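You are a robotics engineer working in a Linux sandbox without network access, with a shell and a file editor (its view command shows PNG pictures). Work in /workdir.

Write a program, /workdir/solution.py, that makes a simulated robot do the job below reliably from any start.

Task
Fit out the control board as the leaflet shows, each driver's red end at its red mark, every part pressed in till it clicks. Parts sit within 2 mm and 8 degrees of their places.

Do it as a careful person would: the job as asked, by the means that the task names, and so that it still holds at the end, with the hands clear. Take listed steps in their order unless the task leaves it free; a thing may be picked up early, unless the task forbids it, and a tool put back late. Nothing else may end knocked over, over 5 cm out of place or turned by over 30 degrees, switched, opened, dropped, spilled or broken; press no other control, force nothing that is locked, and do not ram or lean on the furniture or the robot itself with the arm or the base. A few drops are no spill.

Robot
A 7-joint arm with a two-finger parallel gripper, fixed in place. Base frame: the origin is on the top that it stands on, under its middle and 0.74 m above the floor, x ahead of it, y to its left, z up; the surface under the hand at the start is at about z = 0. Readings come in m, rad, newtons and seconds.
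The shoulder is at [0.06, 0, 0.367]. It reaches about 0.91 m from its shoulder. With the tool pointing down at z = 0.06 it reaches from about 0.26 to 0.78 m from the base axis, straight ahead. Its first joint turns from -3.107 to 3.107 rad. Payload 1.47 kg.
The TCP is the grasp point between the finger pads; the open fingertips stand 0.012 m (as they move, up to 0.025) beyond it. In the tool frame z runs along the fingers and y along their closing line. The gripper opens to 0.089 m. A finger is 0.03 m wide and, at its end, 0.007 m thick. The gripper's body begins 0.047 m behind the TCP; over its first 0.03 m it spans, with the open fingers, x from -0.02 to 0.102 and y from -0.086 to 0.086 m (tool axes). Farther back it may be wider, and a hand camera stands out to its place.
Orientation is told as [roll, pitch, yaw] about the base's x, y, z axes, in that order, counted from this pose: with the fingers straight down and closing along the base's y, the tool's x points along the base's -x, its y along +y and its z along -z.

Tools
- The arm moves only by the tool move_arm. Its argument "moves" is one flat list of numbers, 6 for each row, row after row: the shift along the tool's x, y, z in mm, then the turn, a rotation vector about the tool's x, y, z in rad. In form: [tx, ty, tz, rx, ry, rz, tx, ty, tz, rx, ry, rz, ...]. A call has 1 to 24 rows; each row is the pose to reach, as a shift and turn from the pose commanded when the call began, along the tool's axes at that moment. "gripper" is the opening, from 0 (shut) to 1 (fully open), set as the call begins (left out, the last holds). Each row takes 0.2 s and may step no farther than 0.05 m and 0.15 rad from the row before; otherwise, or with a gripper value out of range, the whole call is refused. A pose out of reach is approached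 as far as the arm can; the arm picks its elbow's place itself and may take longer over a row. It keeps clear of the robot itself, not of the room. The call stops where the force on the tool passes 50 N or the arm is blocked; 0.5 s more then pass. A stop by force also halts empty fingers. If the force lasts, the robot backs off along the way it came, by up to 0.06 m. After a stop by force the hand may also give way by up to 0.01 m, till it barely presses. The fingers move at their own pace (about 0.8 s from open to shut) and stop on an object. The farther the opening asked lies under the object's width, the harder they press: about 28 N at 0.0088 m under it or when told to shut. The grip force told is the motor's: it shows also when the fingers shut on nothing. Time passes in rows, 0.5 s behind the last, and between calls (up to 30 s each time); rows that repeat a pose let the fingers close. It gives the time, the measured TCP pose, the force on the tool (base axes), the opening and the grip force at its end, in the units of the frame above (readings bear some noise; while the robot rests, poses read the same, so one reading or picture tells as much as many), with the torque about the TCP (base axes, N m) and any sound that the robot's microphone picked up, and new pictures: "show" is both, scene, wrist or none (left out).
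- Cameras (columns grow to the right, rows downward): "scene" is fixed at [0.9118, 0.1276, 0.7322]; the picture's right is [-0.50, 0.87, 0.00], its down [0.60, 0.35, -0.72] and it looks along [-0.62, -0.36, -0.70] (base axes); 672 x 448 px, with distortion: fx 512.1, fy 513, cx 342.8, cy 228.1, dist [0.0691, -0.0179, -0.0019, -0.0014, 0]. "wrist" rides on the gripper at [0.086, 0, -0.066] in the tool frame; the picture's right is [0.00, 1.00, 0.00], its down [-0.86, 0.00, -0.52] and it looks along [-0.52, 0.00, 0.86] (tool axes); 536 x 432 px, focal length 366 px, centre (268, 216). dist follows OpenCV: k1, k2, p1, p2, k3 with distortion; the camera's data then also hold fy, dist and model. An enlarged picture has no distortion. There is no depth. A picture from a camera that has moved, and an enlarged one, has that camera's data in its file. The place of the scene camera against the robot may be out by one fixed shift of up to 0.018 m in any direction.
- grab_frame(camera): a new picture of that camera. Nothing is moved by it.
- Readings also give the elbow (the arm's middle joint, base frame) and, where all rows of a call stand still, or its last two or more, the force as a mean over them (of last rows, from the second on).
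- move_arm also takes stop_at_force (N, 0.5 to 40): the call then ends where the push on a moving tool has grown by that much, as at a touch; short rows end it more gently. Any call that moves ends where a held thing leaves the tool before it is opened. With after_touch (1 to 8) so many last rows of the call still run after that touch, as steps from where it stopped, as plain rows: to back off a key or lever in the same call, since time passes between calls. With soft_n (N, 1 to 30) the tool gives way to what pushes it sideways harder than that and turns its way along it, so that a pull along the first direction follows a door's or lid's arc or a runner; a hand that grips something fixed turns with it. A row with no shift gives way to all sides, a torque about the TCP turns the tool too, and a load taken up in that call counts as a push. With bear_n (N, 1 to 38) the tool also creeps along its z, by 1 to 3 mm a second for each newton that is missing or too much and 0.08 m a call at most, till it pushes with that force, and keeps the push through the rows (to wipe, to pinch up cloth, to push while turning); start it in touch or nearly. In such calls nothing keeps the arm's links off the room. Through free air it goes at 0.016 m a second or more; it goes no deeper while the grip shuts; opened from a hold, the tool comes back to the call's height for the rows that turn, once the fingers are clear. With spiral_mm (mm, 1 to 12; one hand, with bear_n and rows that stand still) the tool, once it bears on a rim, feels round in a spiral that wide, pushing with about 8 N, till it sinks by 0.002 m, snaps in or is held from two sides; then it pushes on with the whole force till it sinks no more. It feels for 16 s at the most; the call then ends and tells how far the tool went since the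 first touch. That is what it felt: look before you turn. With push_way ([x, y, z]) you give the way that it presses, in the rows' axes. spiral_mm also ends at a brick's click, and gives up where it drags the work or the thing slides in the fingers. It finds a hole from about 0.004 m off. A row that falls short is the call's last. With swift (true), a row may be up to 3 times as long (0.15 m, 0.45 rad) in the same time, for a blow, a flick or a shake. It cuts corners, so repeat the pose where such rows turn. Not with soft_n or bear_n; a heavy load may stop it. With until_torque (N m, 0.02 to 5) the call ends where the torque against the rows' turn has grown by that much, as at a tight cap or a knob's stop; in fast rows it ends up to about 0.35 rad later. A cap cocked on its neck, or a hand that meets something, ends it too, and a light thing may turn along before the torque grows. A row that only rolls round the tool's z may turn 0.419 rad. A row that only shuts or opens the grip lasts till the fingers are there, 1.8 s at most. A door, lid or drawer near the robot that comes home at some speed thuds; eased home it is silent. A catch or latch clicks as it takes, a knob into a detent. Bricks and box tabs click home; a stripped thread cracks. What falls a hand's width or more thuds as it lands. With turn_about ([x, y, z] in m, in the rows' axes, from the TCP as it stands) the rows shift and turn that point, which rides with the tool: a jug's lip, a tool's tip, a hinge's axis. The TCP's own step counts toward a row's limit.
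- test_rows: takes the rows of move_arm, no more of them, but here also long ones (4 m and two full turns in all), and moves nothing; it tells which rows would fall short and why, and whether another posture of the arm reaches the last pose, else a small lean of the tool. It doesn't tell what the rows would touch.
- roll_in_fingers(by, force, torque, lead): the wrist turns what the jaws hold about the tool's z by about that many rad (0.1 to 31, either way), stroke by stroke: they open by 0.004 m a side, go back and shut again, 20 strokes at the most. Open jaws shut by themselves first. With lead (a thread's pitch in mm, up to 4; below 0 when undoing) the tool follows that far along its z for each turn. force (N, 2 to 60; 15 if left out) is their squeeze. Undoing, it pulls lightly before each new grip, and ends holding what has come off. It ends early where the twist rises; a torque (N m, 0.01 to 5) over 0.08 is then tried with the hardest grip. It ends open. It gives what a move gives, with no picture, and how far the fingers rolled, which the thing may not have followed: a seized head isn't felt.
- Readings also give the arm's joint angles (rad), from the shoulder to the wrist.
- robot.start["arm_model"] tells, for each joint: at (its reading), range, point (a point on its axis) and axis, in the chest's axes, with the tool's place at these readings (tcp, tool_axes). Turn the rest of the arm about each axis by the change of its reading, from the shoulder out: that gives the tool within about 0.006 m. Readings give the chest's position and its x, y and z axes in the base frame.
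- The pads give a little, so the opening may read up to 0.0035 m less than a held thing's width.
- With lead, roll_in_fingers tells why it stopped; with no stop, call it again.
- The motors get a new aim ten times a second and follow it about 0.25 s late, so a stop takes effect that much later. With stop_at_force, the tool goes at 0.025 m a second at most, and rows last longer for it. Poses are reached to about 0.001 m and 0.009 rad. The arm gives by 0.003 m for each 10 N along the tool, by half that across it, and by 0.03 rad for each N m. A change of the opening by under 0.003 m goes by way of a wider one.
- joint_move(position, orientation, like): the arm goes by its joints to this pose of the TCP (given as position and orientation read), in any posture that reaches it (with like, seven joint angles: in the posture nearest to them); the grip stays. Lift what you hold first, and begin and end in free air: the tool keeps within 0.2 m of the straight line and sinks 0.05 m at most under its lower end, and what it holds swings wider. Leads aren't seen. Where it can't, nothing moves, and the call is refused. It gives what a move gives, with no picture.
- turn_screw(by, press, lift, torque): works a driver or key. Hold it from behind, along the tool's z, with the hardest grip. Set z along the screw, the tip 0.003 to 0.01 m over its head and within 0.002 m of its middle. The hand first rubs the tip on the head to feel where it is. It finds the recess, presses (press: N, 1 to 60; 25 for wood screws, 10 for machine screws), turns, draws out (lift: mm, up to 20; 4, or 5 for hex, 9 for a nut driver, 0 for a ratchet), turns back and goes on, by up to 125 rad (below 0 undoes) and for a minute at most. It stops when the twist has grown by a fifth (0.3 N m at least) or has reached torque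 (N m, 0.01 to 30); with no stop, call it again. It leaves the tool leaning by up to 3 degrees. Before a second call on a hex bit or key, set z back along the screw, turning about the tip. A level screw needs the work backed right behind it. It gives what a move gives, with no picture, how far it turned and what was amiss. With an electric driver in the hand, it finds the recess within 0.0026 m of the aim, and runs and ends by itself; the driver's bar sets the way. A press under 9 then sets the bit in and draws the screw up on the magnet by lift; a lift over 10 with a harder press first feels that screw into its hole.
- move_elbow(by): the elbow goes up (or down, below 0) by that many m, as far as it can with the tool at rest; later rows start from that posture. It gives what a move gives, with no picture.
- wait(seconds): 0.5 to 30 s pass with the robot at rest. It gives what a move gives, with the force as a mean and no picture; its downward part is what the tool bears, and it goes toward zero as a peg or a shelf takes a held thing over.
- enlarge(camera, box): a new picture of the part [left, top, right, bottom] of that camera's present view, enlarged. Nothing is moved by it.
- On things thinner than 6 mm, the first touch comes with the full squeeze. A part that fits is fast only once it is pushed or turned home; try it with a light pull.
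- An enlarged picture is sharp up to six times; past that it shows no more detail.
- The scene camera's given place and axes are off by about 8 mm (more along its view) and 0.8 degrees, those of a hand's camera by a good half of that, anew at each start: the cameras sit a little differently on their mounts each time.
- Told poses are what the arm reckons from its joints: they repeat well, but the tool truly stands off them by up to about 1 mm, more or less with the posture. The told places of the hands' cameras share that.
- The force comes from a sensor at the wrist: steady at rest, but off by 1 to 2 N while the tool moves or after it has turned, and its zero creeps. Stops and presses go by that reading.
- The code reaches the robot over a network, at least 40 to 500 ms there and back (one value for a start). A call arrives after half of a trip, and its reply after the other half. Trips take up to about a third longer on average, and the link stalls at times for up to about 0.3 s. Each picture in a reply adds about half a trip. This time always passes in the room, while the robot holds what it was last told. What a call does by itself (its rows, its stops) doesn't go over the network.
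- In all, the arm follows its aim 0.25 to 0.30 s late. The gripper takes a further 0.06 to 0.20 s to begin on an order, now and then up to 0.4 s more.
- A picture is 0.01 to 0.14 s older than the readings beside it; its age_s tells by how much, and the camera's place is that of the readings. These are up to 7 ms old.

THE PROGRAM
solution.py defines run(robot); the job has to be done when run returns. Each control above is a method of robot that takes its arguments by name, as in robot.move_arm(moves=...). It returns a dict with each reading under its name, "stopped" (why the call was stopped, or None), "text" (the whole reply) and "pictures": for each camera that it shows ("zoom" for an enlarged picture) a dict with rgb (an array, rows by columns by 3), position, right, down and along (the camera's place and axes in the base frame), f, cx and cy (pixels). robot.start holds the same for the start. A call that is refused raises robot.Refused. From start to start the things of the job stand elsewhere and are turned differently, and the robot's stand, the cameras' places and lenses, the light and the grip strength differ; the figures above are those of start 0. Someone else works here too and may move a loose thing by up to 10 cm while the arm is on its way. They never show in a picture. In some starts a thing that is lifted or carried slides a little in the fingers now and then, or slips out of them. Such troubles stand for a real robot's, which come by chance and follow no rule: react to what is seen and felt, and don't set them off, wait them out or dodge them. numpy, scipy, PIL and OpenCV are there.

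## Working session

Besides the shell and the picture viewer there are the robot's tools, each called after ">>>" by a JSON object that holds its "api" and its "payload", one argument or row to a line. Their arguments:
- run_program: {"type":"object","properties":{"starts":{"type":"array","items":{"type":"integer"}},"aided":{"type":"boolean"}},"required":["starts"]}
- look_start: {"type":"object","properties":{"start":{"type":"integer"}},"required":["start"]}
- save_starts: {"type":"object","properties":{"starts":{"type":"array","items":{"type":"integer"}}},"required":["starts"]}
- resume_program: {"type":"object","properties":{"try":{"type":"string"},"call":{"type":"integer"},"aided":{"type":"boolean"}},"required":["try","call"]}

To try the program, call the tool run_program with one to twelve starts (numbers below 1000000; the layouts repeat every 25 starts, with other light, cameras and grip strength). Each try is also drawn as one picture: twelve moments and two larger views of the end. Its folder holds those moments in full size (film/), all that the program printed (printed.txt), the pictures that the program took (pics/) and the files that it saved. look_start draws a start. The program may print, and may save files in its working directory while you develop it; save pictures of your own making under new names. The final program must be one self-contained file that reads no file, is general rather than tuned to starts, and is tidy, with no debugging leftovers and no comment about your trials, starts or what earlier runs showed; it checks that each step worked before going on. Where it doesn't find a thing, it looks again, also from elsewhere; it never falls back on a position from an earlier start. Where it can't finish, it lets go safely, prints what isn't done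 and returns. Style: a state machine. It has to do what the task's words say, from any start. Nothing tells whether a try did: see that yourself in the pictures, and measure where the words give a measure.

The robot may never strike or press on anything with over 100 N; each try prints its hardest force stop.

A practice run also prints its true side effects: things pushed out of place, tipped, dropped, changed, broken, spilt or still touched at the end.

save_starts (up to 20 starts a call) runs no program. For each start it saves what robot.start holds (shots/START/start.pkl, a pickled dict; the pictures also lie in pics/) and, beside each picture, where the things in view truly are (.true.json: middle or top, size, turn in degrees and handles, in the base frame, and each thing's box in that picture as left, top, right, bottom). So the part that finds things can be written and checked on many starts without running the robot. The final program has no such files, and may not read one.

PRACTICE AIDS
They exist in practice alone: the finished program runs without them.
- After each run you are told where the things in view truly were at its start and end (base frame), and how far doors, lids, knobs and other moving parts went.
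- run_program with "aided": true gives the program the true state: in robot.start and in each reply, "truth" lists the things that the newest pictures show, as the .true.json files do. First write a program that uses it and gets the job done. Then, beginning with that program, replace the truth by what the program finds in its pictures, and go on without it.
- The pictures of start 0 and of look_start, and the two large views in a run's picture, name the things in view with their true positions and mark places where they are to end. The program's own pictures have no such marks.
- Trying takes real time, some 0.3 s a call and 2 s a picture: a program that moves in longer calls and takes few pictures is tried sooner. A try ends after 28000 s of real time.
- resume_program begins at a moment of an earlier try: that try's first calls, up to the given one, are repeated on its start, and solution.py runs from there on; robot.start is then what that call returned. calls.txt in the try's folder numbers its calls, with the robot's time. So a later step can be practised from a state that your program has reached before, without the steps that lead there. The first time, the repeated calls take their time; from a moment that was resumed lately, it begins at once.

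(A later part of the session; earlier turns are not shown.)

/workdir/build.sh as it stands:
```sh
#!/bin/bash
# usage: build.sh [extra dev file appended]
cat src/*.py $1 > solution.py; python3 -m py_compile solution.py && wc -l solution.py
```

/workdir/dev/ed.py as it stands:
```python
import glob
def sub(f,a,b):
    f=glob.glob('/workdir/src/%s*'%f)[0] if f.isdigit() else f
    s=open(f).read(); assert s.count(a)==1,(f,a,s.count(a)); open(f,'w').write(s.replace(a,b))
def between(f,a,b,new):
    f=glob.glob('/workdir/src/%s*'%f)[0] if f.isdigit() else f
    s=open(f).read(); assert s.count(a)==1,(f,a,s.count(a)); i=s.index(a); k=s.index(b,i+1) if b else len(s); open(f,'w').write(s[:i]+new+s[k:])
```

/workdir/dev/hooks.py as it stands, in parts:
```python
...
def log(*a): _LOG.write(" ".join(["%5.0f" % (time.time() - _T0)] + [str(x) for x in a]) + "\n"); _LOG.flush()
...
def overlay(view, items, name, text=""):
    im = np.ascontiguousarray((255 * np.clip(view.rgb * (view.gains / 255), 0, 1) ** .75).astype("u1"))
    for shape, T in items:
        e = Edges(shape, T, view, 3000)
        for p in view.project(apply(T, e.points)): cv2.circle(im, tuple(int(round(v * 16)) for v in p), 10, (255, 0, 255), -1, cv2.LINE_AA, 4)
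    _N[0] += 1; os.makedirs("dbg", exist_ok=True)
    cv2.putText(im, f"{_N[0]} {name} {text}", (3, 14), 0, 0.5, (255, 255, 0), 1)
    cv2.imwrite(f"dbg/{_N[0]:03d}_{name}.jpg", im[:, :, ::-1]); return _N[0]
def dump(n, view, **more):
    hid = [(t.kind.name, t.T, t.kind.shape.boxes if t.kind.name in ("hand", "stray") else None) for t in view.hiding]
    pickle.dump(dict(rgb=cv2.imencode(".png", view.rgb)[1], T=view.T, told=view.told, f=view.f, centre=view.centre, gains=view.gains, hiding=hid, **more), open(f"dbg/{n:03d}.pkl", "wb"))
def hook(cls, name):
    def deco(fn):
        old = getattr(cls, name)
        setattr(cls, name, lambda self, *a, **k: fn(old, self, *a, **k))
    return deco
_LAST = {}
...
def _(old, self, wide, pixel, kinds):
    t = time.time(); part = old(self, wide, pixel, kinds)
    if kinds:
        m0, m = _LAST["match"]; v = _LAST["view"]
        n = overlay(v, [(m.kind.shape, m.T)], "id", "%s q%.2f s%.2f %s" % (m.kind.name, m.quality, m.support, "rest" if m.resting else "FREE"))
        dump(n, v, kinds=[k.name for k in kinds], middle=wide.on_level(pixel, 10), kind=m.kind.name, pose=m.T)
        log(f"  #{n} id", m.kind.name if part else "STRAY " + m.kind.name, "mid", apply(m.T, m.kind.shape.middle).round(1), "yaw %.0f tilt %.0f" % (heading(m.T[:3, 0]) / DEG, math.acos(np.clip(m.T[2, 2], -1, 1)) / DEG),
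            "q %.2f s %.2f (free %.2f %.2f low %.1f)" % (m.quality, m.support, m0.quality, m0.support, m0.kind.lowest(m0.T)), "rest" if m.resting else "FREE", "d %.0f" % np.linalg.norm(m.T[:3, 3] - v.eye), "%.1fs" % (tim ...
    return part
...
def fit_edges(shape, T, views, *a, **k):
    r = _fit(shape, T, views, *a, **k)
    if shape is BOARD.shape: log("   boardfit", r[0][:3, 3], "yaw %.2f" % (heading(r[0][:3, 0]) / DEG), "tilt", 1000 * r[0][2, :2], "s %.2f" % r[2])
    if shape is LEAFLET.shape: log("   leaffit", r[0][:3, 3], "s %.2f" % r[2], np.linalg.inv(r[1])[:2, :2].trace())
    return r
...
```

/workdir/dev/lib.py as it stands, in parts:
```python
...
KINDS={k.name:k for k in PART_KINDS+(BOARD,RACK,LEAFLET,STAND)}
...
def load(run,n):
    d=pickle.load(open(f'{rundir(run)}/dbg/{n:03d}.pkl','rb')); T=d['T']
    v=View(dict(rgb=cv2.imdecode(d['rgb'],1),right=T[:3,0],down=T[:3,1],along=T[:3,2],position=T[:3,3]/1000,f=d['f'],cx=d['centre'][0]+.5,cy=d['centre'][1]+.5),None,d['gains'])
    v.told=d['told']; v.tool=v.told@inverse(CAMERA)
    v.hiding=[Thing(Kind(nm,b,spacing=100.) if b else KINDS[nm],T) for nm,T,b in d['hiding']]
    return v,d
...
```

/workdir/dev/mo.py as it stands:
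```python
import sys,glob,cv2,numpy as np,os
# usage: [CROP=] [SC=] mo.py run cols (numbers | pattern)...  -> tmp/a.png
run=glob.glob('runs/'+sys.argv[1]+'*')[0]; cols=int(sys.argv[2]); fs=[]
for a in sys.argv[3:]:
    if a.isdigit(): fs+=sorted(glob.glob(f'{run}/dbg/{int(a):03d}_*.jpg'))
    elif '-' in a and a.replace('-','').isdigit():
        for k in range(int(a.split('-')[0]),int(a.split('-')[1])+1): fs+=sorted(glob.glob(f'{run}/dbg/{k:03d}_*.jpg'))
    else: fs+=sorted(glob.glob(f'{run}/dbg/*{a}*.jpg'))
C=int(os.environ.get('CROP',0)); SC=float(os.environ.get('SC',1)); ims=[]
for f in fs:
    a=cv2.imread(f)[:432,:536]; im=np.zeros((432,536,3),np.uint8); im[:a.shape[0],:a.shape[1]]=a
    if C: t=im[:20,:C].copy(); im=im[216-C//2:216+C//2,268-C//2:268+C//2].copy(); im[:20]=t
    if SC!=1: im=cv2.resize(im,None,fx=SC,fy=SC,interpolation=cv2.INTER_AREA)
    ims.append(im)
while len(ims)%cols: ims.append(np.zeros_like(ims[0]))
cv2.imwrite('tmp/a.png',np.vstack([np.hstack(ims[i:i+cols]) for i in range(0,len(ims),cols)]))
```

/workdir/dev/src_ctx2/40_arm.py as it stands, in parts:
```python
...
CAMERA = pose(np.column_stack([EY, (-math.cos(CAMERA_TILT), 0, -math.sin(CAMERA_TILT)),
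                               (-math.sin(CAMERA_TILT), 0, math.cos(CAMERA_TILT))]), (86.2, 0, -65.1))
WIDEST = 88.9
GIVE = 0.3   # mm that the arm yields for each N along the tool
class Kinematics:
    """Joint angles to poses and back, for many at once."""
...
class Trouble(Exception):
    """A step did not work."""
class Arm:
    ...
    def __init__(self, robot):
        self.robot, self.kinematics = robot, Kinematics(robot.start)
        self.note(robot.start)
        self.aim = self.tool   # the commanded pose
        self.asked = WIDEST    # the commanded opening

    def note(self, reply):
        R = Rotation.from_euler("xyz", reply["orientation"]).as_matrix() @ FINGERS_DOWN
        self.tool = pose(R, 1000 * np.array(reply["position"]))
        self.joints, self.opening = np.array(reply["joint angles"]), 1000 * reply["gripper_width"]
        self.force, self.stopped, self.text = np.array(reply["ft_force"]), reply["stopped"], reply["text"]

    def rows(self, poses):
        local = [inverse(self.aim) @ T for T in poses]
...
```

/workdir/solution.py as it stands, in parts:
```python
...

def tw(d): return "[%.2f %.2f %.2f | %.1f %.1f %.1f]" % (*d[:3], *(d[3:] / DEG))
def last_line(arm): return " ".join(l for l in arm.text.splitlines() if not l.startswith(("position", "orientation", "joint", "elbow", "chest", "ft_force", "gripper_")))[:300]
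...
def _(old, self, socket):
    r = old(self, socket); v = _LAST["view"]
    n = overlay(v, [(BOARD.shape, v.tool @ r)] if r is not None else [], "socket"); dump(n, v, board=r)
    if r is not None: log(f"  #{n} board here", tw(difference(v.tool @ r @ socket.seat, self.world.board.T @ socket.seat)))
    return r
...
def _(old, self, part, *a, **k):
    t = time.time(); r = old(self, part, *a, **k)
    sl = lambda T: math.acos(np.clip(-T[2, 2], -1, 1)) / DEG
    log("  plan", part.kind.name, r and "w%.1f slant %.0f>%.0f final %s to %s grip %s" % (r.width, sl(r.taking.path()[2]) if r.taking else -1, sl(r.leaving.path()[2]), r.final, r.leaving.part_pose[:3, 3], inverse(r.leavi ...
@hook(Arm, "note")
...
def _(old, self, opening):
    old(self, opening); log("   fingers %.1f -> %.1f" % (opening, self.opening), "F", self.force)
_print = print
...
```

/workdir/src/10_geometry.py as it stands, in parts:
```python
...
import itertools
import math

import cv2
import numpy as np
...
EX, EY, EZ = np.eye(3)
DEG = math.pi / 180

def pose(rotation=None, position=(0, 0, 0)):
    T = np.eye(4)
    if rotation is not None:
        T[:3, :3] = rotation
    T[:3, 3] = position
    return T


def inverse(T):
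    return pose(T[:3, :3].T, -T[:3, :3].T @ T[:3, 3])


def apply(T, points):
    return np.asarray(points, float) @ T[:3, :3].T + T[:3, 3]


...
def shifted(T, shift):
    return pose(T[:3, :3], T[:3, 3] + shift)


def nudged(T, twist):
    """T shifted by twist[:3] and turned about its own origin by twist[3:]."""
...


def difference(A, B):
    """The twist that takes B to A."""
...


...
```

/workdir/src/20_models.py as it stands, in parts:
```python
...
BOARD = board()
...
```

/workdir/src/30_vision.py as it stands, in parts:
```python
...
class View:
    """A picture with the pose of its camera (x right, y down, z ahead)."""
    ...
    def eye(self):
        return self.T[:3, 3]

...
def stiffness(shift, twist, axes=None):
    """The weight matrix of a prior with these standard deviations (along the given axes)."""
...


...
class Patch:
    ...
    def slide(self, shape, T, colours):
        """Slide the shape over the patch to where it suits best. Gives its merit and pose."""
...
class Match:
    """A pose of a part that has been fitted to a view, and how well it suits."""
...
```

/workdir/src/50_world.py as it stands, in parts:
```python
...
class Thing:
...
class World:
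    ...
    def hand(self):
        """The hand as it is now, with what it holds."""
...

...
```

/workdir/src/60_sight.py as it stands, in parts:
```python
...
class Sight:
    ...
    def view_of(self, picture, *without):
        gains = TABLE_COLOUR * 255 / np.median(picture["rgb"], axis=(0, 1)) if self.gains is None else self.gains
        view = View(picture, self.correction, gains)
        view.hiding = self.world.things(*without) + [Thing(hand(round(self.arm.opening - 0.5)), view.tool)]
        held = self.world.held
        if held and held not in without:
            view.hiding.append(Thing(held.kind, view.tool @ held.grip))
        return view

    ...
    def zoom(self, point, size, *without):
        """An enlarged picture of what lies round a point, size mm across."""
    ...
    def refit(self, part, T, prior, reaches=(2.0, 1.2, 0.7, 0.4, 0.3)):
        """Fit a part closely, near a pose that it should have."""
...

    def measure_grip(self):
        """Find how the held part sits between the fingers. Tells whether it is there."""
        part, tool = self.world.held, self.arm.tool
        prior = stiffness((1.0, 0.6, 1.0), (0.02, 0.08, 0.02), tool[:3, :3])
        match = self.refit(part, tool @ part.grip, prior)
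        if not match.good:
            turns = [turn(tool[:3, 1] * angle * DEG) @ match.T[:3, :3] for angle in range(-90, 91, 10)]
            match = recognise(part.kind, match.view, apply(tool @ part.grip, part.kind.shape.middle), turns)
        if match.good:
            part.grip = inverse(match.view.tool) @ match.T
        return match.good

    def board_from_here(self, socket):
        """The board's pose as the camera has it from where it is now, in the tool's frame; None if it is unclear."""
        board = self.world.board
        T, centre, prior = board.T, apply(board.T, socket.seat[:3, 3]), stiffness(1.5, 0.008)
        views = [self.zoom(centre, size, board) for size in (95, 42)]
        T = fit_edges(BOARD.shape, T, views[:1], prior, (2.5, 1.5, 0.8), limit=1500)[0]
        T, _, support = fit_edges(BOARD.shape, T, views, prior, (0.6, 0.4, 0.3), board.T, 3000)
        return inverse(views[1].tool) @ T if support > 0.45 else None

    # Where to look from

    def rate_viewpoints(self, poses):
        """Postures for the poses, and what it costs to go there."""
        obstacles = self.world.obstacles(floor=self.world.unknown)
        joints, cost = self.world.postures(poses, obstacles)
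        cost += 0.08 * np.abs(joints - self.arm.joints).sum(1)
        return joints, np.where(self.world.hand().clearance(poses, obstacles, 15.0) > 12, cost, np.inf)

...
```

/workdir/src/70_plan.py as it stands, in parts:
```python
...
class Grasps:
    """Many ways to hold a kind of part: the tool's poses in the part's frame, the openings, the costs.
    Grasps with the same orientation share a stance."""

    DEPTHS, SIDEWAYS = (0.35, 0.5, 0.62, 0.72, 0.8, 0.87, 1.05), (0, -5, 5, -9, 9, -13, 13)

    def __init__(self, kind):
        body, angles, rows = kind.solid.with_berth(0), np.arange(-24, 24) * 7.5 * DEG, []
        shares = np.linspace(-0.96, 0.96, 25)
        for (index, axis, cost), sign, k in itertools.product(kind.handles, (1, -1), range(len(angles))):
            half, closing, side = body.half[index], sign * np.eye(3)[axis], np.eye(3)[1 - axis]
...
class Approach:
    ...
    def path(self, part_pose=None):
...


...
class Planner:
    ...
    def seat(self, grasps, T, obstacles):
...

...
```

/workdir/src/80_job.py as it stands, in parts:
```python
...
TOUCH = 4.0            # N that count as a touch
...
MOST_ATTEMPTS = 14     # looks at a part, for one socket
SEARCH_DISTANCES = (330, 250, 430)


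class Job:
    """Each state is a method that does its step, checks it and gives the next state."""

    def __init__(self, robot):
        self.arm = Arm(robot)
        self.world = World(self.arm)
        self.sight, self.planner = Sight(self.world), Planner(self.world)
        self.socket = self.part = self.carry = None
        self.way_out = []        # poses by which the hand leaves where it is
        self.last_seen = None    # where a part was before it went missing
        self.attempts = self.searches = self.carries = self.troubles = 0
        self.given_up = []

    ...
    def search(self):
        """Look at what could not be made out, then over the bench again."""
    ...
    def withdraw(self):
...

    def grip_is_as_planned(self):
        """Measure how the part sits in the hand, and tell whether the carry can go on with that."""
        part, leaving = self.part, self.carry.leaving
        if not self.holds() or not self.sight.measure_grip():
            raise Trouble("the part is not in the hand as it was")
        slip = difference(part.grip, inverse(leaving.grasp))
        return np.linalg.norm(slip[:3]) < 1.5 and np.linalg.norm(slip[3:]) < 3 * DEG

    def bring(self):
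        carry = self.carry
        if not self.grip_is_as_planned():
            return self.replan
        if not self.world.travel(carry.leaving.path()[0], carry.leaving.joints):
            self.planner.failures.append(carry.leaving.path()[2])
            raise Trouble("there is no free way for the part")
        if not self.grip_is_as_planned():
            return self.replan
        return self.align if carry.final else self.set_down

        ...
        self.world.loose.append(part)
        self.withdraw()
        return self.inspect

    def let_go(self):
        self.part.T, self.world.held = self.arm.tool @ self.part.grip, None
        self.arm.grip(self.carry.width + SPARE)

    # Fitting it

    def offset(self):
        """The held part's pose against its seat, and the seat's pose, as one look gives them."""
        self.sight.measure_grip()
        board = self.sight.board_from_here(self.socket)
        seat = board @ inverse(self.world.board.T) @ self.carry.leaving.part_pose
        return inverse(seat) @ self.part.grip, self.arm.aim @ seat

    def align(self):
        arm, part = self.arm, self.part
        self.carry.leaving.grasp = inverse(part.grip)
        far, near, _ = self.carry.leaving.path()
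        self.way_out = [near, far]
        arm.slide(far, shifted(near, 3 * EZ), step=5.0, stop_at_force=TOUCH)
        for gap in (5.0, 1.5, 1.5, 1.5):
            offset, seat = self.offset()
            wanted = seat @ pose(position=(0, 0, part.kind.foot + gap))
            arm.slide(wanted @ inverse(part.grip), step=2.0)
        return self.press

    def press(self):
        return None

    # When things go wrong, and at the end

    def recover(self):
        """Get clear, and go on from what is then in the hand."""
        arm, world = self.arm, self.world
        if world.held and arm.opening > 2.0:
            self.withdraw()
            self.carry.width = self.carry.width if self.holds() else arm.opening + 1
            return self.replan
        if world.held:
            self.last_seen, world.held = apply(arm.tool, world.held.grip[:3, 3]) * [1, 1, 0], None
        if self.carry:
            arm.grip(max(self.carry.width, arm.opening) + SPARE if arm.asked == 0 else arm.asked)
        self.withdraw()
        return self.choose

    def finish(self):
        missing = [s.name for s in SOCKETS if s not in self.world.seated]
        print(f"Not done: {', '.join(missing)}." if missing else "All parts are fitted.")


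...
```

```bash
cd /workdir && cp -r src dev/src_ctx3 && python3 - <<'E'
exec(open('/workdir/dev/ed.py').read())
sub('40','''        self.asked = WIDEST    # the commanded opening
''','''        self.asked = WIDEST    # the commanded opening
''')
sub('40','''        self.robot, self.kinematics = robot, Kinematics(robot.start)
        self.note(robot.start)
''','''        self.robot, self.kinematics = robot, Kinematics(robot.start)
        self.clicks = 0        # how many have been heard
        self.note(robot.start)
''')
sub('40','''        self.force, self.stopped, self.text = np.array(reply["ft_force"]), reply["stopped"], reply["text"]
''','''        self.force, self.stopped, self.text = np.array(reply["ft_force"]), reply["stopped"], reply["text"]
        self.clicks += bool(re.search(r"heard:.*(snap|click)", self.text))
''')
sub('10','import math\n','import math\nimport re\n')
sub('60','''        view = View(picture, self.correction, gains)
''','''        view = View(picture, self.correction, gains)
        self.arm.tool = view.tool   # the camera's place is told more steadily than the tool's
''')
between('60','    def board_from_here','    # Where to look from','''    def board_from_here(self, socket):
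        """The board's pose as the camera has it from where it is now."""
        board = self.world.board
        T, centre, prior = board.T, apply(board.T, socket.seat[:3, 3]), stiffness(1.5, 0.008)
        views = [self.zoom(centre, size, board) for size in (95, 42)]
        T = fit_edges(BOARD.shape, T, views[:1], prior, (2.5, 1.5, 0.8), limit=1500)[0]
        T, _, support = fit_edges(BOARD.shape, T, views, prior, (0.6, 0.4, 0.3), board.T, 3000)
        return T if support > 0.45 else board.T

''')
between('80','    # Fitting it','    # When things go wrong','''    # Fitting it

    def sight_seat(self):
        """The part's seat as the camera has it from here."""
        return self.sight.board_from_here(self.socket) @ inverse(self.world.board.T) @ self.carry.leaving.part_pose

    def hover(self, gap):
        """Go to where the part's foot is so far above the socket."""
        arm = self.arm
        goal = shifted(self.seat, (self.part.kind.foot + gap) * EZ + self.bias) @ inverse(self.part.grip)
        lag = difference(arm.aim, arm.tool)
        if not arm.slide(nudged(goal, 0.5 * lag * [1, 1, 0, 1, 1, 1]), step=2.0, stop_at_force=TOUCH):
            arm.slide(shifted(arm.aim, EZ))

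    def arrive(self):
        self.carry.leaving.grasp = inverse(self.part.grip)
        far, near, _ = self.carry.leaving.path()
        self.way_out, self.bias, self.pokes = [near, far], np.zeros(3), 0
        if not self.arm.slide(far, shifted(near, 2 * EZ), step=5.0, stop_at_force=TOUCH):
            self.planner.failures.append(self.carry.leaving.path()[2])
            raise Trouble("something is in the way to the socket")
        self.seat = self.sight_seat()
        self.hover(3.0)
        return self.align

    def align(self):
        """Bring the part's foot just over the socket's mouth, by sight."""
        arm, part = self.arm, self.part
        for turn_no in range(4):
            if not self.grip_is_as_planned(3.0, 6 * DEG):
                self.withdraw()
                return self.replan
            if turn_no == 0:
                self.seat = self.sight_seat()
            miss = difference(arm.tool @ part.grip, shifted(self.seat, self.bias))
            if np.linalg.norm(miss[:2] + part.kind.foot * np.cross(EZ, miss[3:])[:2]) < 0.35 and np.linalg.norm(miss[3:]) < DEG:
                break
            self.hover(1.5)
        return self.press

    def press(self):
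        """Lower the part into its socket and press ever harder, till it clicks."""
        arm, part, clicks = self.arm, self.part, self.arm.clicks
        home = shifted(arm.aim, EZ * (self.seat - arm.tool @ part.grip)[2, 3])
        for force in PRESSES:
            arm.slide(shifted(home, -EZ * (1.5 + GIVE * force)), step=0.5, stop_at_force=force)
            if arm.clicks > clicks:
                return self.release
            if arm.aim[2, 3] - home[2, 3] > part.kind.foot - 2.0 or not arm.stopped:
                break
        return self.feel

    def feel(self):
        """The part has not gone home. Its height is known if it stands on the rim, and so the aim can be bettered."""
        arm, part = self.arm, self.part
        self.pokes += 1
        self.sight.measure_grip()
        self.seat = self.sight_seat()
        place = (arm.tool @ part.grip)[:3, 3]
        ray, height = place - apply(arm.tool, CAMERA[:3, 3]), place[2] - self.seat[2, 3] - part.kind.foot
        arm.slide(shifted(arm.aim, EZ * max(1.5 - height, 1.0)), step=2.0)
        if self.pokes == len(POKES):
            self.planner.failures.append(self.carry.leaving.path()[2])
            self.carry.leaving.grasp = inverse(part.grip)
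            raise Trouble("the part does not go into its socket")
        self.bias = self.seat[:3, :2] @ POKES[self.pokes] + (height * ray / ray[2] * [1, 1, 0] if abs(height) < 1.2 else 0)
        return self.align

    def release(self):
        """Let go, and see that the part sits in its place."""
        part, world = self.part, self.world
        self.let_go()
        self.withdraw()
        part.T = self.carry.leaving.part_pose
        world.seated[self.socket] = part
        match = self.sight.refit(part, self.seat, stiffness((0.7, 0.7, 1.0), 0.03))
        miss = difference(match.T, self.sight_seat())
        if not match.good or np.linalg.norm(miss[:3]) > 1.8 or np.linalg.norm(miss[3:]) > 7 * DEG:
            print("doubt", self.socket.name)
        return self.choose

''')
sub('80','''    def grip_is_as_planned(self):''','''    def grip_is_as_planned(self, shift=1.5, twist=3 * DEG):''')
sub('80','''np.linalg.norm(slip[:3]) < 1.5 and np.linalg.norm(slip[3:]) < 3 * DEG''','''np.linalg.norm(slip[:3]) < shift and np.linalg.norm(slip[3:]) < twist''')
sub('80','return self.align if carry.final','return self.arrive if carry.final')
sub('80','''SEARCH_DISTANCES = (330, 250, 430)
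''','''SEARCH_DISTANCES = (330, 250, 430)
PRESSES = (4, 8, 14, 22, 30)   # N
POKES = np.array([(0, 0), (0, 0), (0, 0.8), (0, -0.8), (0.8, 0), (-0.8, 0), (0.7, 0.7), (-0.7, -0.7), (0.7, -0.7),
                  (-0.7, 0.7), (0, 1.5), (0, -1.5)])   # beside the aim, in the seat's axes
''')
sub('80','''        self.way_out = []        # poses''','''        self.seat = self.bias = None   # where the part is to go, and how far beside that it is aimed
        self.way_out = []        # poses''')
sub('80','self.carries = self.troubles = 0','self.carries = self.pokes = self.troubles = 0')
E
cat > dev/hooks2.py <<'E'

def tw(d): return "[%.2f %.2f %.2f | %.1f %.1f %.1f]" % (*d[:3], *(d[3:] / DEG))
def last_line(arm): return " ".join(l for l in arm.text.splitlines() if not l.startswith(("position", "orientation", "joint", "elbow", "chest", "ft_force", "gripper_", "wrist_t", "time_s"))).replace("the force on the tool changed by as much as was asked; the commanded pose now lies on the row's line, as far along as the tool got", "force")[:200]
def rel(T, seat): return tw(difference(inverse(seat) @ T, np.eye(4)))
@hook(Sight, "refit")
def _(old, self, part, T, *a, **k):
    m = old(self, part, T, *a, **k)
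    n = overlay(m.view, [(m.kind.shape, m.T)], "refit", "q%.2f s%.2f" % (m.quality, m.support)); dump(n, m.view, kind=m.kind.name, pose=m.T, guess=T)
    _LAST["refit"] = m; _LAST["rtext"] = f"#{n} q %.2f s %.2f" % (m.quality, m.support)
    if not _LAST.get("gripping"): log("  refit", _LAST["rtext"], tw(difference(m.T, T)))
    return m
@hook(Sight, "measure_grip")
def _(old, self):
    p = self.world.held; g = p.grip; _LAST["gripping"] = True; r = old(self); _LAST["gripping"] = False; job = _LAST["job"]
    log("  grip", _LAST["rtext"], "" if r else "BAD", "change", tw(difference(p.grip, g)), "w %.1f" % self.arm.opening, ("OFF " + rel(self.arm.tool @ p.grip, job.seat)) if _LAST["state"] in ("align", "feel") else ""); return r
@hook(Sight, "board_from_here")
def _(old, self, socket):
    r = old(self, socket); v = _LAST["view"]
    n = overlay(v, [(BOARD.shape, r)], "socket"); dump(n, v, board=r); _LAST["board"] = r
    log(f"  #{n} board here", tw(difference(r @ socket.seat, self.world.board.T @ socket.seat))); return r
@hook(Planner, "plan")
def _(old, self, part, *a, **k):
    t = time.time(); r = old(self, part, *a, **k)
    sl = lambda T: math.acos(np.clip(-T[2, 2], -1, 1)) / DEG
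    log("  plan", part.kind.name, r and "w%.1f slant %.0f>%.0f final %s to %s grip %s" % (r.width, sl(r.taking.path()[2]) if r.taking else -1, sl(r.leaving.path()[2]), r.final, r.leaving.part_pose[:3, 3].round(), inverse(r.leaving.grasp)[:3, 3].round(1)), "%.1fs" % (time.time() - t)); return r
@hook(Arm, "note")
def _(old, self, reply):
    old(self, reply)
    if self.stopped or "heard" in self.text: log("   ! t%.0f" % reply["time_s"], self.tool[:3, 3], "F", self.force, last_line(self))
    _LAST["time"] = reply["time_s"]
@hook(Arm, "grip")
def _(old, self, opening):
    old(self, opening)
    if abs(opening - self.opening) > 1: log("   fingers %.1f -> %.1f" % (opening, self.opening), "F", self.force)
_print = print
def print(*a): log("PRINT", *a); _print(*a)
def _state(name):
    @hook(Job, name)
    def _(old, self, *a):
        _LAST["job"], _LAST["state"] = self, name
        if name not in ("choose", "plan", "arrive"): log("==", name.upper(), self.socket.name if self.socket else "", "t%.0f" % _LAST["time"])
        r = old(self, *a)
        if name == "release": log("SEATED", self.socket.name, "pokes", self.pokes, "carries", self.carries, rel(_LAST["refit"].T, _LAST["board"] @ self.socket.seat))
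        return r
for _n in "choose inspect plan reach grasp bring set_down arrive align press feel release check search rake recover push_home finish replan give_up".split():
    if hasattr(Job, _n): _state(_n)
E
./build.sh "dev/hooks.py dev/hooks2.py"
cat > dev/lg.sh <<'E'
#!/bin/bash
# usage: lg.sh RUN [from-pattern]
grep -v "footprints\|boardfit\|leaffit" /workdir/runs/$1*/log.txt | sed -n "/${2:-INSPECT}/,${3:+/$3/}${3:-\$}p" 2>/dev/null
E
cat > dev/lg.sh <<'E'
#!/bin/bash
f=$(ls -d /workdir/runs/$1*)/log.txt
if [ -n "$3" ]; then grep -v "footprints\|boardfit\|leaffit" $f | awk -v a=$2 -v b=$3 '$1>=a && $1<=b' | cut -c1-200
else grep "SEATED\|PRINT\|GIVE_UP\|SEARCH\|RECOVER\|REPLAN\|RAKE\|PUSH\|None\|BAD\|calib\|thud" $f | cut -c1-170; fi
E
chmod +x dev/lg.sh
```

```text
2045 solution.py
```

>>> {"api": "run_program", "payload": {
  "starts": [1]
}}

```text
start 1: the program ran to its end; ended at 464 s after 336 calls; force stops 0; side effects: cb fuse1 is still touched; picture: runs/014_start1/film.png
truly, at the start (base frame, m): extruder driver middle [0.161, 0.275, 0.012], turned -88.0 degrees; axis driver middle [0.347, 0.219, 0.012], turned -26.0 degrees; extruder driver middle [0.287, 0.325, 0.012], turned -148.0 degrees; axis driver middle [0.224, 0.296, 0.02], turned -46.0 degrees; firmware stick middle [0.26, 0.258, 0.027], turned -46.0 degrees; narrow terminal plug middle [0.294, -0.093, 0.01], turned -119.0 degrees; wide terminal plug middle [0.34, -0.067, 0.01], turned 80.0 degrees; narrow terminal plug middle [0.633, -0.072, 0.01], turned -16.0 degrees; blade fuse middle [0.648, -0.122, 0.002], turned -155.0 degrees; bed relay middle [0.449, 0.042, 0.012], turned -94.0 degrees; blade fuse middle [0.572, 0.058, 0.002], turned 65.0 degrees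; control board leaflet middle [0.477, 0.329, 0.133], turned -43.0 degrees; module rack middle [0.224, 0.296, 0.008], turned -46.0 degrees; module rack middle [0.11, 0.216, 0.008], turned -45.0 degrees
truly, at the end (base frame, m): axis driver middle [0.33, 0.09, 0.025], turned -45.0 degrees; extruder driver middle [0.351, 0.069, 0.025], turned -45.0 degrees; axis driver middle [0.289, 0.131, 0.025], turned -45.0 degrees; extruder driver middle [0.371, 0.049, 0.025], turned -45.0 degrees; axis driver middle [0.31, 0.11, 0.025], turned -45.0 degrees; firmware stick middle [0.259, 0.258, 0.027], turned -46.0 degrees; narrow terminal plug middle [0.294, -0.093, 0.01], turned -119.0 degrees; wide terminal plug middle [0.34, -0.067, 0.01], turned 80.0 degrees; narrow terminal plug middle [0.633, -0.072, 0.01], turned -16.0 degrees; blade fuse middle [0.291, 0.085, 0.074], turned -45.0 degrees; bed relay middle [0.449, 0.042, 0.012], turned -94.0 degrees; blade fuse middle [0.572, 0.058, 0.002], turned 65.0 degrees; module rack middle [0.223, 0.295, 0.008], turned -46.0 degrees; module rack middle [0.11, 0.216, 0.008], turned -45.0 degrees; module rack middle [0.527, -0.046, 0.008], turned -45.0 degrees; control board leaflet middle [0.477, 0.329, 0.133], turned -43.0 degrees
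Trouble: the part is not in the hand as it was
Trouble: the part is not in the hand as it was
Trouble: the part is not in the hand as it was
Trouble: the part is not in the hand as it was
Trouble: the part is not in the hand as it was
Trouble: the part is not in the hand as it was
Trouble: the part is not in the hand as it was
Trouble: the part is not in the hand as it was
Trouble: the part is not in the hand as it was
Trouble: the part is not in the hand as it was
Trouble: the part is not in the hand as it was
Not done: 20 A, 10 A, HOT END, FAN, 24 V IN, RELAY, USB.
```

```bash
cd /workdir && grep SEATED runs/014_start1/log.txt; grep -n "INSPECT 20" runs/014_start1/log.txt | head -1; t=$(grep "INSPECT 20" runs/014_start1/log.txt | head -1 | awk '{print $1}'); dev/lg.sh 014 $t 9999 | head -70
```

```text
  112 SEATED X pokes 0 carries 1 [0.06 0.28 0.48 | 0.4 -0.0 -0.2]
  145 SEATED Y pokes 0 carries 1 [0.27 0.38 0.69 | -0.1 0.5 0.2]
  180 SEATED Z pokes 0 carries 1 [-0.24 0.39 0.63 | -0.2 -0.5 0.2]
  208 SEATED E0 pokes 0 carries 1 [-0.16 0.51 0.51 | 0.1 -0.6 0.1]
  235 SEATED E1 pokes 0 carries 1 [0.13 0.49 0.59 | 0.1 0.4 0.2]
202:  235 == INSPECT 20 A t307
  235   refit #85 q 0.82 s 0.82 [0.37 -0.01 0.38 | 0.3 0.3 0.2]
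  235   #86 board here [-0.02 0.12 -0.22 | -0.1 -0.0 -0.0]
  235 SEATED E1 pokes 0 carries 1 [0.13 0.49 0.59 | 0.1 0.4 0.2]
  235 == INSPECT 20 A t307
  239   #87 id narrow plug mid [633.3 -72.7   9.6] yaw -16 tilt 0 q 0.88 s 0.88 (free 0.90 0.92 low -0.8) rest d 194 1.4s
  241   #88 id yellow fuse mid [ 647.5 -122.3    2.3] yaw -155 tilt 87 q 0.91 s 0.90 (free 0.91 0.90 low 0.1) rest d 166 1.8s
  241 #89 scan: loose 7 racks 4 strays 14
  244   plan yellow fuse w18.9 slant 5>5 final False to [ 499. -189.   17.] grip [ 6.  0. 26.] 3.2s
  244 == REACH 20 A t312
  247   refit #90 q 0.93 s 0.90 [0.16 0.03 -0.12 | 0.1 0.1 0.0]
  247 == GRASP 20 A t320
  248   refit #91 q 0.88 s 0.91 [-0.13 0.24 -0.02 | 0.1 -0.0 0.0]
  249    fingers 0.0 -> 18.8 F [ 0.2 -0.1  0.6]
  250 == BRING 20 A t329
  251   grip #92 q 0.79 s 0.83  change [-0.10 -0.45 0.61 | 0.5 0.2 -0.4] w 18.8 
  254   grip #93 q 0.88 s 0.82  change [-0.20 0.02 0.16 | 0.2 -0.1 -0.2] w 18.8 
  254 == SET_DOWN 20 A t333
  257    ! t339 [ 498.4 -196.3   42.9] F [0.  0.  0.5] stopped in row 10: force
  258 == INSPECT 20 A t343
  262   #94 id yellow fuse mid [ 498.9 -190.5   17.3] yaw -1 tilt 87 q 0.88 s 0.84 (free 0.90 0.86 low 14.6) rest d 165 1.5s
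  262 #95 scan: loose 7 racks 4 strays 14
  263   plan yellow fuse w18.9 slant 65>23 final True to [289.  83.  21.] grip [ 2.3  0.  30.8] 1.6s
  263 == REACH 20 A t346
  267   refit #96 q 0.93 s 0.92 [-0.12 -1.51 -0.27 | 0.4 -0.1 0.0]
  267 == GRASP 20 A t354
  268   refit #97 q 0.79 s 0.87 [0.19 0.02 -0.38 | -0.2 0.1 0.1]
  270    fingers 0.0 -> 19.2 F [0. 0. 0.]
  271 == BRING 20 A t362
  272   grip #98 q 0.74 s 0.78  change [-0.34 -0.09 0.76 | 0.4 0.6 0.4] w 19.2 
  276   grip #99 q 0.74 s 0.88  change [-0.51 -0.04 0.69 | 0.5 1.9 0.5] w 19.2 
  276 == REPLAN 20 A t369
  277   plan yellow fuse w18.9 slant -1>25 final True to [289.  83.  21.] grip [ 2.1  0.1 32.6] 0.6s
  277 == BRING 20 A t369
  278   grip #100 q 0.76 s 0.89  change [0.10 -0.03 -0.10 | -0.1 -0.2 0.1] w 19.2 
  279   grip #101 q 0.75 s 0.86  change [-0.17 0.03 0.22 | 0.3 0.3 0.3] w 19.2 
  282   #102 board here [0.38 0.49 0.11 | 0.0 -0.1 0.0]
  283 == ALIGN 20 A t376
  284   grip #103 q 0.25 s 0.85 BAD change [0.00 0.00 0.00 | 0.0 0.0 0.0] w 19.2 OFF [-0.34 -0.03 9.52 | 0.1 -0.2 0.1]
  284 PRINT Trouble: the part is not in the hand as it was
  284 == RECOVER 20 A t376
  285 == REPLAN 20 A t378
  285   plan yellow fuse w18.9 slant -1>25 final True to [289.  83.  21.] grip [ 2.   0.1 32.8] 0.4s
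  285 == BRING 20 A t378
  286   grip #104 q 0.72 s 0.83  change [-0.40 0.00 0.49 | -0.0 0.5 0.1] w 19.2 
  287   grip #105 q 0.71 s 0.84  change [0.07 -0.00 -0.08 | 0.0 0.2 0.0] w 19.2 
  290   #106 board here [0.34 0.46 0.11 | -0.1 -0.2 0.0]
  291 == ALIGN 20 A t384
  292   grip #107 q 0.25 s 0.83 BAD change [0.00 0.00 0.00 | 0.0 0.0 0.0] w 19.2 OFF [-0.20 0.73 8.86 | -0.0 -0.1 0.0]
  292 PRINT Trouble: the part is not in the hand as it was
  292 == RECOVER 20 A t384
  293 == REPLAN 20 A t386
  293   plan yellow fuse w18.9 slant -1>25 final True to [289.  83.  21.] grip [ 1.7  0.1 33.2] 0.4s
  293 == BRING 20 A t386
  294   grip #108 q 0.74 s 0.88  change [0.28 -0.03 -0.35 | -0.3 -0.3 -0.3] w 19.2 
  295   grip #109 q 0.74 s 0.89  change [-0.01 0.03 0.02 | 0.2 -0.2 0.2] w 19.2 
  298   #110 board here [0.32 0.16 -0.09 | -0.1 -0.2 0.0]
  299 == ALIGN 20 A t392
  299   grip #111 q 0.30 s 0.83 BAD change [0.00 0.00 0.00 | 0.0 0.0 0.0] w 19.2 OFF [-0.41 0.36 8.85 | -0.0 -0.1 0.1]
  299 PRINT Trouble: the part is not in the hand as it was
  299 == RECOVER 20 A t392
  300 == REPLAN 20 A t394
  301   plan yellow fuse w18.9 slant -1>25 final True to [289.  83.  21.] grip [ 2.   0.1 32.8] 0.4s
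  301 == BRING 20 A t394
  301   grip #112 q 0.75 s 0.88  change [-0.06 -0.00 0.07 | 0.1 0.0 0.1] w 19.2 
  302   grip #113 q 0.74 s 0.87  change [0.06 -0.03 -0.07 | -0.3 0.1 -0.3] w 19.2 
  305   #114 board here [0.35 0.41 0.22 | -0.1 -0.1 0.0]
  306 == ALIGN 20 A t401
  307   grip #115 q 0.29 s 0.83 BAD change [0.00 0.00 0.00 | 0.0 0.0 0.0] w 19.2 OFF [-0.25 0.76 9.34 | 0.2 -0.3 -0.1]
  307 PRINT Trouble: the part is not in the hand as it was
  307 == RECOVER 20 A t401
```

```bash
cd /workdir && python3 dev/mo.py 014 3 94 96 97 98 99 101 102 103 107
```

```text
(no output)
```

View /workdir/tmp/a.png

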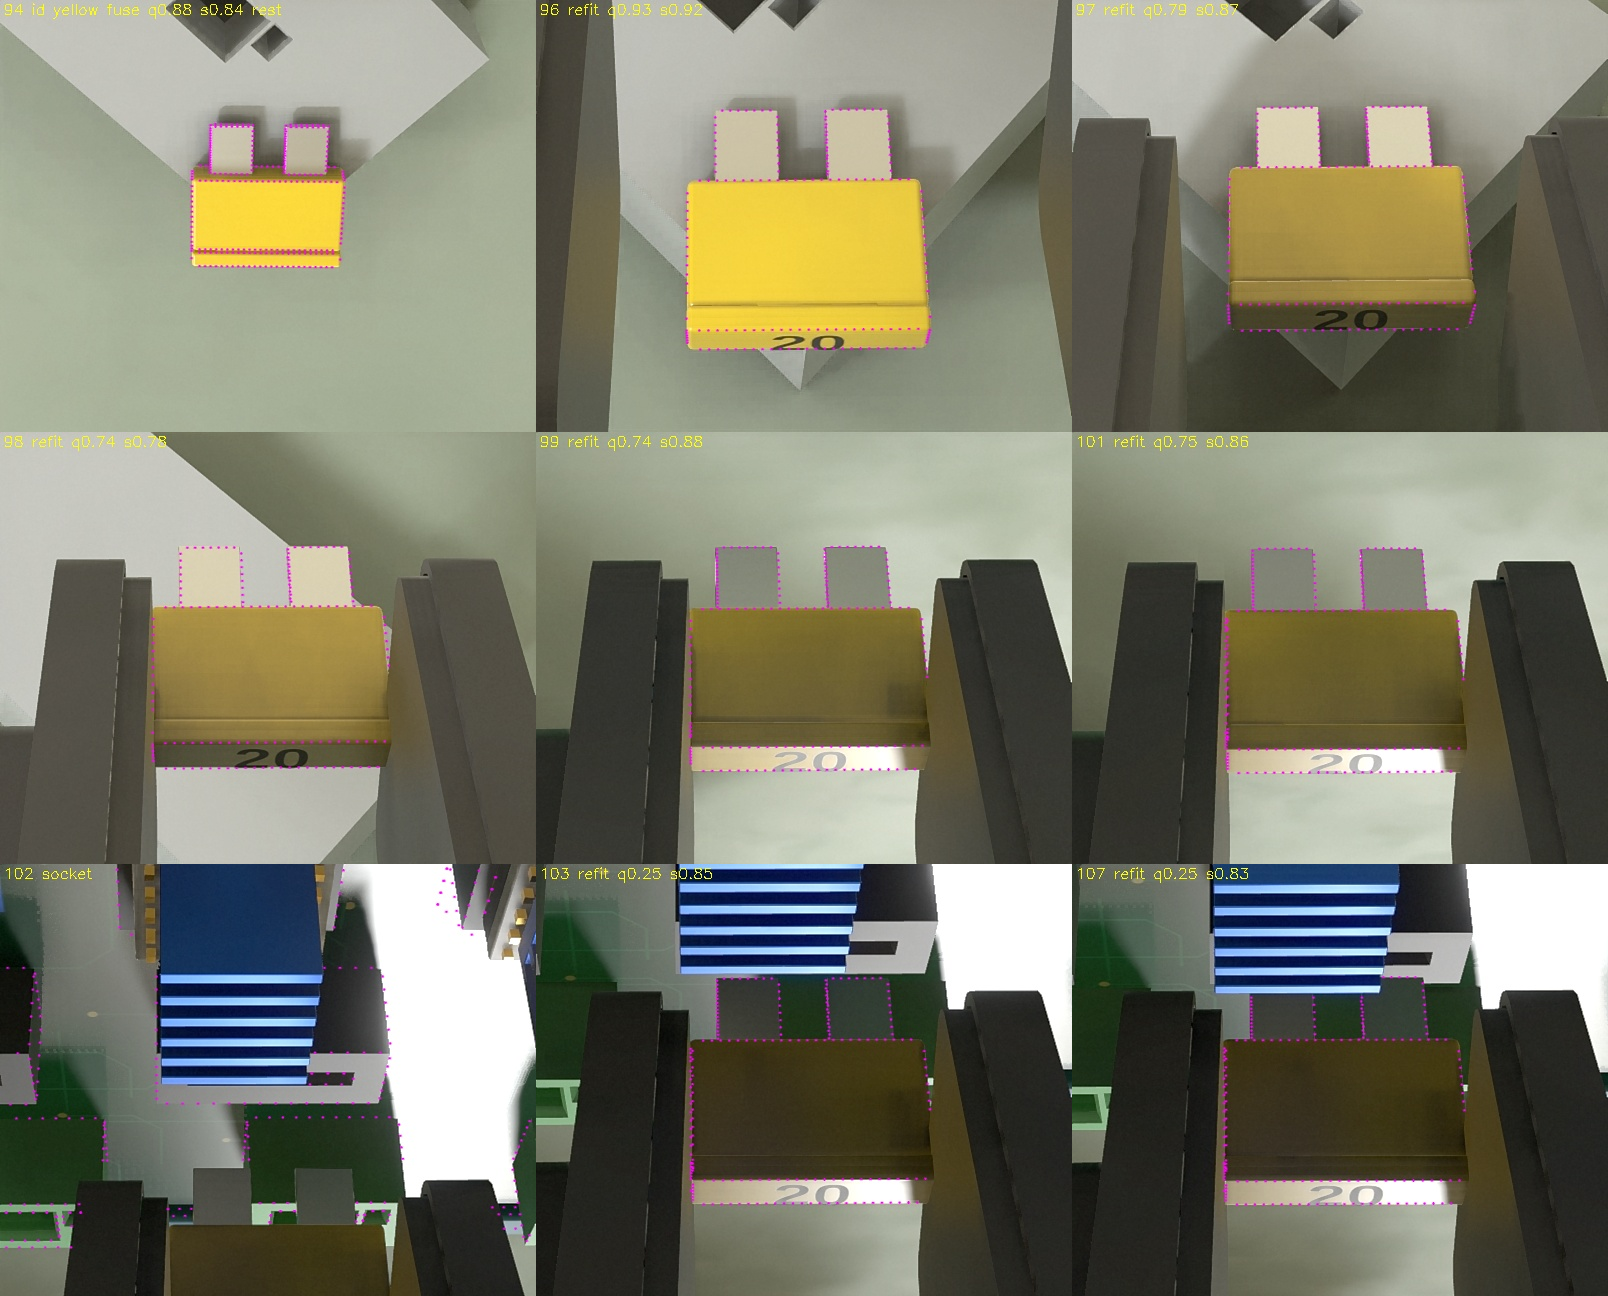

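```bash
cd /workdir && export OMP_NUM_THREADS=1 OPENBLAS_NUM_THREADS=1 && python3 - <<'E'
exec(open('/workdir/dev/lib.py').read())
import re
L=open('runs/014_start1/log.txt').read()
ns=[int(x) for x in re.findall(r'grip #(\d+)',L)]
ws=[float(x) for x in re.findall(r'grip #\d+.* w ([\d.]+)',L)]
for n,w in list(zip(ns,ws)):
    if n>112: break
    v,d=load(14,n); k=KINDS[d['kind']]; out=[]
    for less in (0.5,1.5,3):
        v.hiding=[t for t in v.hiding if t.kind.name!='hand']+[Thing(hand(round(2*(w-less))/2),v.tool)]
        prior = stiffness((3.0, 3, 3.0), (0.02, 0.08, 0.02), v.tool[:3, :3])
        m=Match(k,d['pose'],v,prior,(1.2,.7,.4,.3,.3),limit=900)
        g=inverse(v.tool)@m.T
        out.append("%s s%.2f"%(g[:3,3],m.support))
    print(n,k.name[:6],(inverse(v.tool)@d['guess'])[:3,3],*out,sep=' | ')
E
```

```text
32 | axis d | [-1.96  0.37 30.31] | [-2.44  0.15 31.64] s0.84 | [-2.42  0.13 31.65] s0.88 | [-2.43  0.14 31.66] s0.88
33 | axis d | [-2.59  0.05 31.49] | [-2.37  0.17 31.59] s0.84 | [-2.36  0.15 31.57] s0.84 | [-2.38  0.14 31.59] s0.84
35 | axis d | [-2.62 -0.13 31.66] | [-2.34  0.15 31.5 ] s0.82 | [-2.36  0.11 31.51] s0.84 | [-2.33  0.13 31.48] s0.83
46 | axis d | [-0.15 -2.16 30.74] | [-0.32 -1.61 31.17] s0.91 | [-0.3  -1.61 31.15] s0.92 | [-0.23 -1.62 31.06] s0.92
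47 | axis d | [ 0.17 -1.88 30.89] | [-0.33 -1.62 31.16] s0.88 | [-0.29 -1.62 31.12] s0.89 | [-0.22 -1.63 31.03] s0.89
49 | axis d | [-0.29 -1.44 31.19] | [-0.32 -1.62 31.16] s0.86 | [-0.3  -1.63 31.13] s0.86 | [-0.25 -1.62 31.1 ] s0.86
58 | axis d | [-0.12  1.88 30.3 ] | [-0.38  1.72 30.61] s0.90 | [-0.31  1.71 30.54] s0.90 | [-0.22  1.71 30.44] s0.92
59 | axis d | [-1.15  1.62 30.91] | [-0.43  1.69 30.61] s0.88 | [-0.38  1.69 30.54] s0.89 | [-0.38  1.69 30.53] s0.89
61 | axis d | [-1.14  1.86 31.06] | [-0.56  1.69 30.73] s0.89 | [-0.5   1.69 30.66] s0.89 | [-0.5   1.69 30.66] s0.90
69 | extrud | [-0.77  2.38 31.37] | [-0.42  1.67 31.39] s0.87 | [-0.37  1.66 31.33] s0.86 | [-0.52  1.67 31.59] s0.86
70 | extrud | [-1.13  1.67 31.64] | [-0.26  1.64 31.18] s0.89 | [-0.18  1.64 31.09] s0.90 | [-0.24  1.64 31.19] s0.89
72 | extrud | [-0.87  1.64 31.66] | [-0.59  1.68 31.55] s0.88 | [-0.57  1.68 31.53] s0.88 | [-0.47  1.67 31.42] s0.88
80 | extrud | [-0.82 -2.37 31.39] | [-0.48 -1.6  31.35] s0.86 | [-0.41 -1.6  31.27] s0.87 | [-0.41 -1.6  31.26] s0.86
81 | extrud | [-0.5  -1.77 31.24] | [-0.7  -1.57 31.6 ] s0.88 | [-0.66 -1.57 31.55] s0.88 | [-0.69 -1.57 31.61] s0.89
83 | extrud | [-0.75 -1.36 31.3 ] | [-0.6  -1.58 31.45] s0.86 | [-0.6  -1.58 31.43] s0.87 | [-0.57 -1.58 31.41] s0.86
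92 | yellow | [ 5.35  0.53 26.52] | [ 5.03  0.01 27.26] s0.82 | [ 5.06  0.01 27.23] s0.81 | [ 5.08  0.01 27.2 ] s0.82
93 | yellow | [ 4.96  0.4  26.92] | [ 4.91  0.04 27.32] s0.80 | [ 5.27  0.01 26.91] s0.83 | [ 5.3   0.01 26.88] s0.84
98 | yellow | [ 3.78  0.76 31.71] | [ 2.17  0.11 32.51] s0.86 | [ 2.29  0.1  32.34] s0.86 | [ 2.28  0.1  32.36] s0.86
99 | yellow | [ 1.8   0.65 32.15] | [ 2.28  0.07 32.44] s0.92 | [ 2.38  0.02 32.3 ] s0.91 | [ 2.37  0.01 32.31] s0.91
100 | yellow | [ 2.25  0.07 32.74] | [ 2.21  0.08 32.52] s0.92 | [ 2.44  0.03 32.23] s0.95 | [ 2.44  0.03 32.23] s0.95
101 | yellow | [ 1.62  0.55 32.68] | [ 2.38  0.04 32.32] s0.90 | [ 2.47  0.01 32.21] s0.92 | [ 2.46  0.01 32.23] s0.92
103 | yellow | [ 1.2   0.64 32.77] | [ 2.52 -0.03 32.13] s0.88 | [ 2.43 -0.01 32.25] s0.91 | [ 2.59 -0.01 32.07] s0.91
104 | yellow | [ 0.22  0.66 33.4 ] | [ 2.21  0.08 32.51] s0.91 | [ 2.27  0.06 32.44] s0.90 | [ 2.29  0.06 32.42] s0.90
105 | yellow | [ 0.69  0.77 33.59] | [ 2.28  0.05 32.44] s0.92 | [ 2.31  0.04 32.4 ] s0.93 | [ 2.3   0.03 32.41] s0.93
107 | yellow | [ 0.72  0.25 33.16] | [ 2.41  0.01 32.27] s0.91 | [ 2.47  0.01 32.2 ] s0.92 | [ 2.45  0.   32.24] s0.92
108 | yellow | [ 0.95  0.33 33.1 ] | [ 2.16  0.08 32.58] s0.92 | [ 2.31  0.03 32.4 ] s0.94 | [ 2.29  0.03 32.42] s0.93
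109 | yellow | [ 1.32  0.44 32.95] | [ 2.24  0.07 32.48] s0.92 | [ 2.33  0.05 32.37] s0.92 | [ 2.34  0.05 32.35] s0.92
111 | yellow | [ 0.85  0.4  32.67] | [ 2.69 -0.03 32.01] s0.90 | [ 2.64 -0.02 32.06] s0.91 | [ 2.65 -0.01 32.04] s0.91
112 | yellow | [ 0.96  0.43 33.08] | [ 2.38  0.04 32.31] s0.91 | [ 2.32  0.05 32.38] s0.91 | [ 2.34  0.04 32.35] s0.91
```

```bash
cd /workdir && grep "OFF\|snap\|SEATED" runs/014_start1/log.txt | head -16 | cut -c1-170; python3 dev/mo.py 014 3 35 36 37 49 50 51
```

```text
  105   grip #35 q 0.86 s 0.83  change [0.06 -0.05 -0.08 | -0.3 0.0 -0.1] w 10.8 OFF [-0.03 0.26 9.54 | 0.1 0.2 0.0]
  109    ! t133 [287.5 129.3  50.5] F [1.1 0.7 0.5] heard: snap stopped in row 22: force
  112 SEATED X pokes 0 carries 1 [0.06 0.28 0.48 | 0.4 -0.0 -0.2]
  138   grip #49 q 0.66 s 0.78  change [-0.05 0.00 0.04 | 0.0 -0.1 -0.0] w 14.0 OFF [0.20 -0.20 9.23 | -0.0 -0.1 0.1]
  142    ! t173 [308.  108.9  50.6] F [ 0.7  0.2 -1.7] heard: snap stopped in row 20: force
  145 SEATED Y pokes 0 carries 1 [0.27 0.38 0.69 | -0.1 0.5 0.2]
  173   grip #61 q 0.84 s 0.80  change [-0.11 0.01 0.09 | -0.0 -0.2 0.0] w 14.0 OFF [-0.14 0.34 9.15 | 0.2 -0.3 0.1]
  177    ! t221 [328.5  88.3  50.1] F [0.2 0.5 0. ] heard: snap stopped in row 21: force
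  180 SEATED Z pokes 0 carries 1 [-0.24 0.39 0.63 | -0.2 -0.5 0.2]
  202   grip #72 q 0.79 s 0.80  change [-0.25 0.03 0.24 | -0.0 -0.2 -0.1] w 14.0 OFF [0.37 -0.01 9.14 | -0.1 -0.2 -0.0]
  205    ! t262 [349.   68.1  50.5] F [ 0.8  1.  -3. ] heard: snap stopped in row 22: force
  208 SEATED E0 pokes 0 carries 1 [-0.16 0.51 0.51 | 0.1 -0.6 0.1]
  229   grip #83 q 0.64 s 0.78  change [0.01 -0.00 -0.06 | -0.0 0.1 0.0] w 14.0 OFF [0.24 0.00 8.67 | -0.1 -0.1 -0.1]
  233    ! t303 [369.7  47.6  50.9] F [ 0.6  0.4 -0.9] heard: snap stopped in row 21: force
  235 SEATED E1 pokes 0 carries 1 [0.13 0.49 0.59 | 0.1 0.4 0.2]
  284   grip #103 q 0.25 s 0.85 BAD change [0.00 0.00 0.00 | 0.0 0.0 0.0] w 19.2 OFF [-0.34 -0.03 9.52 | 0.1 -0.2 0.1]
```

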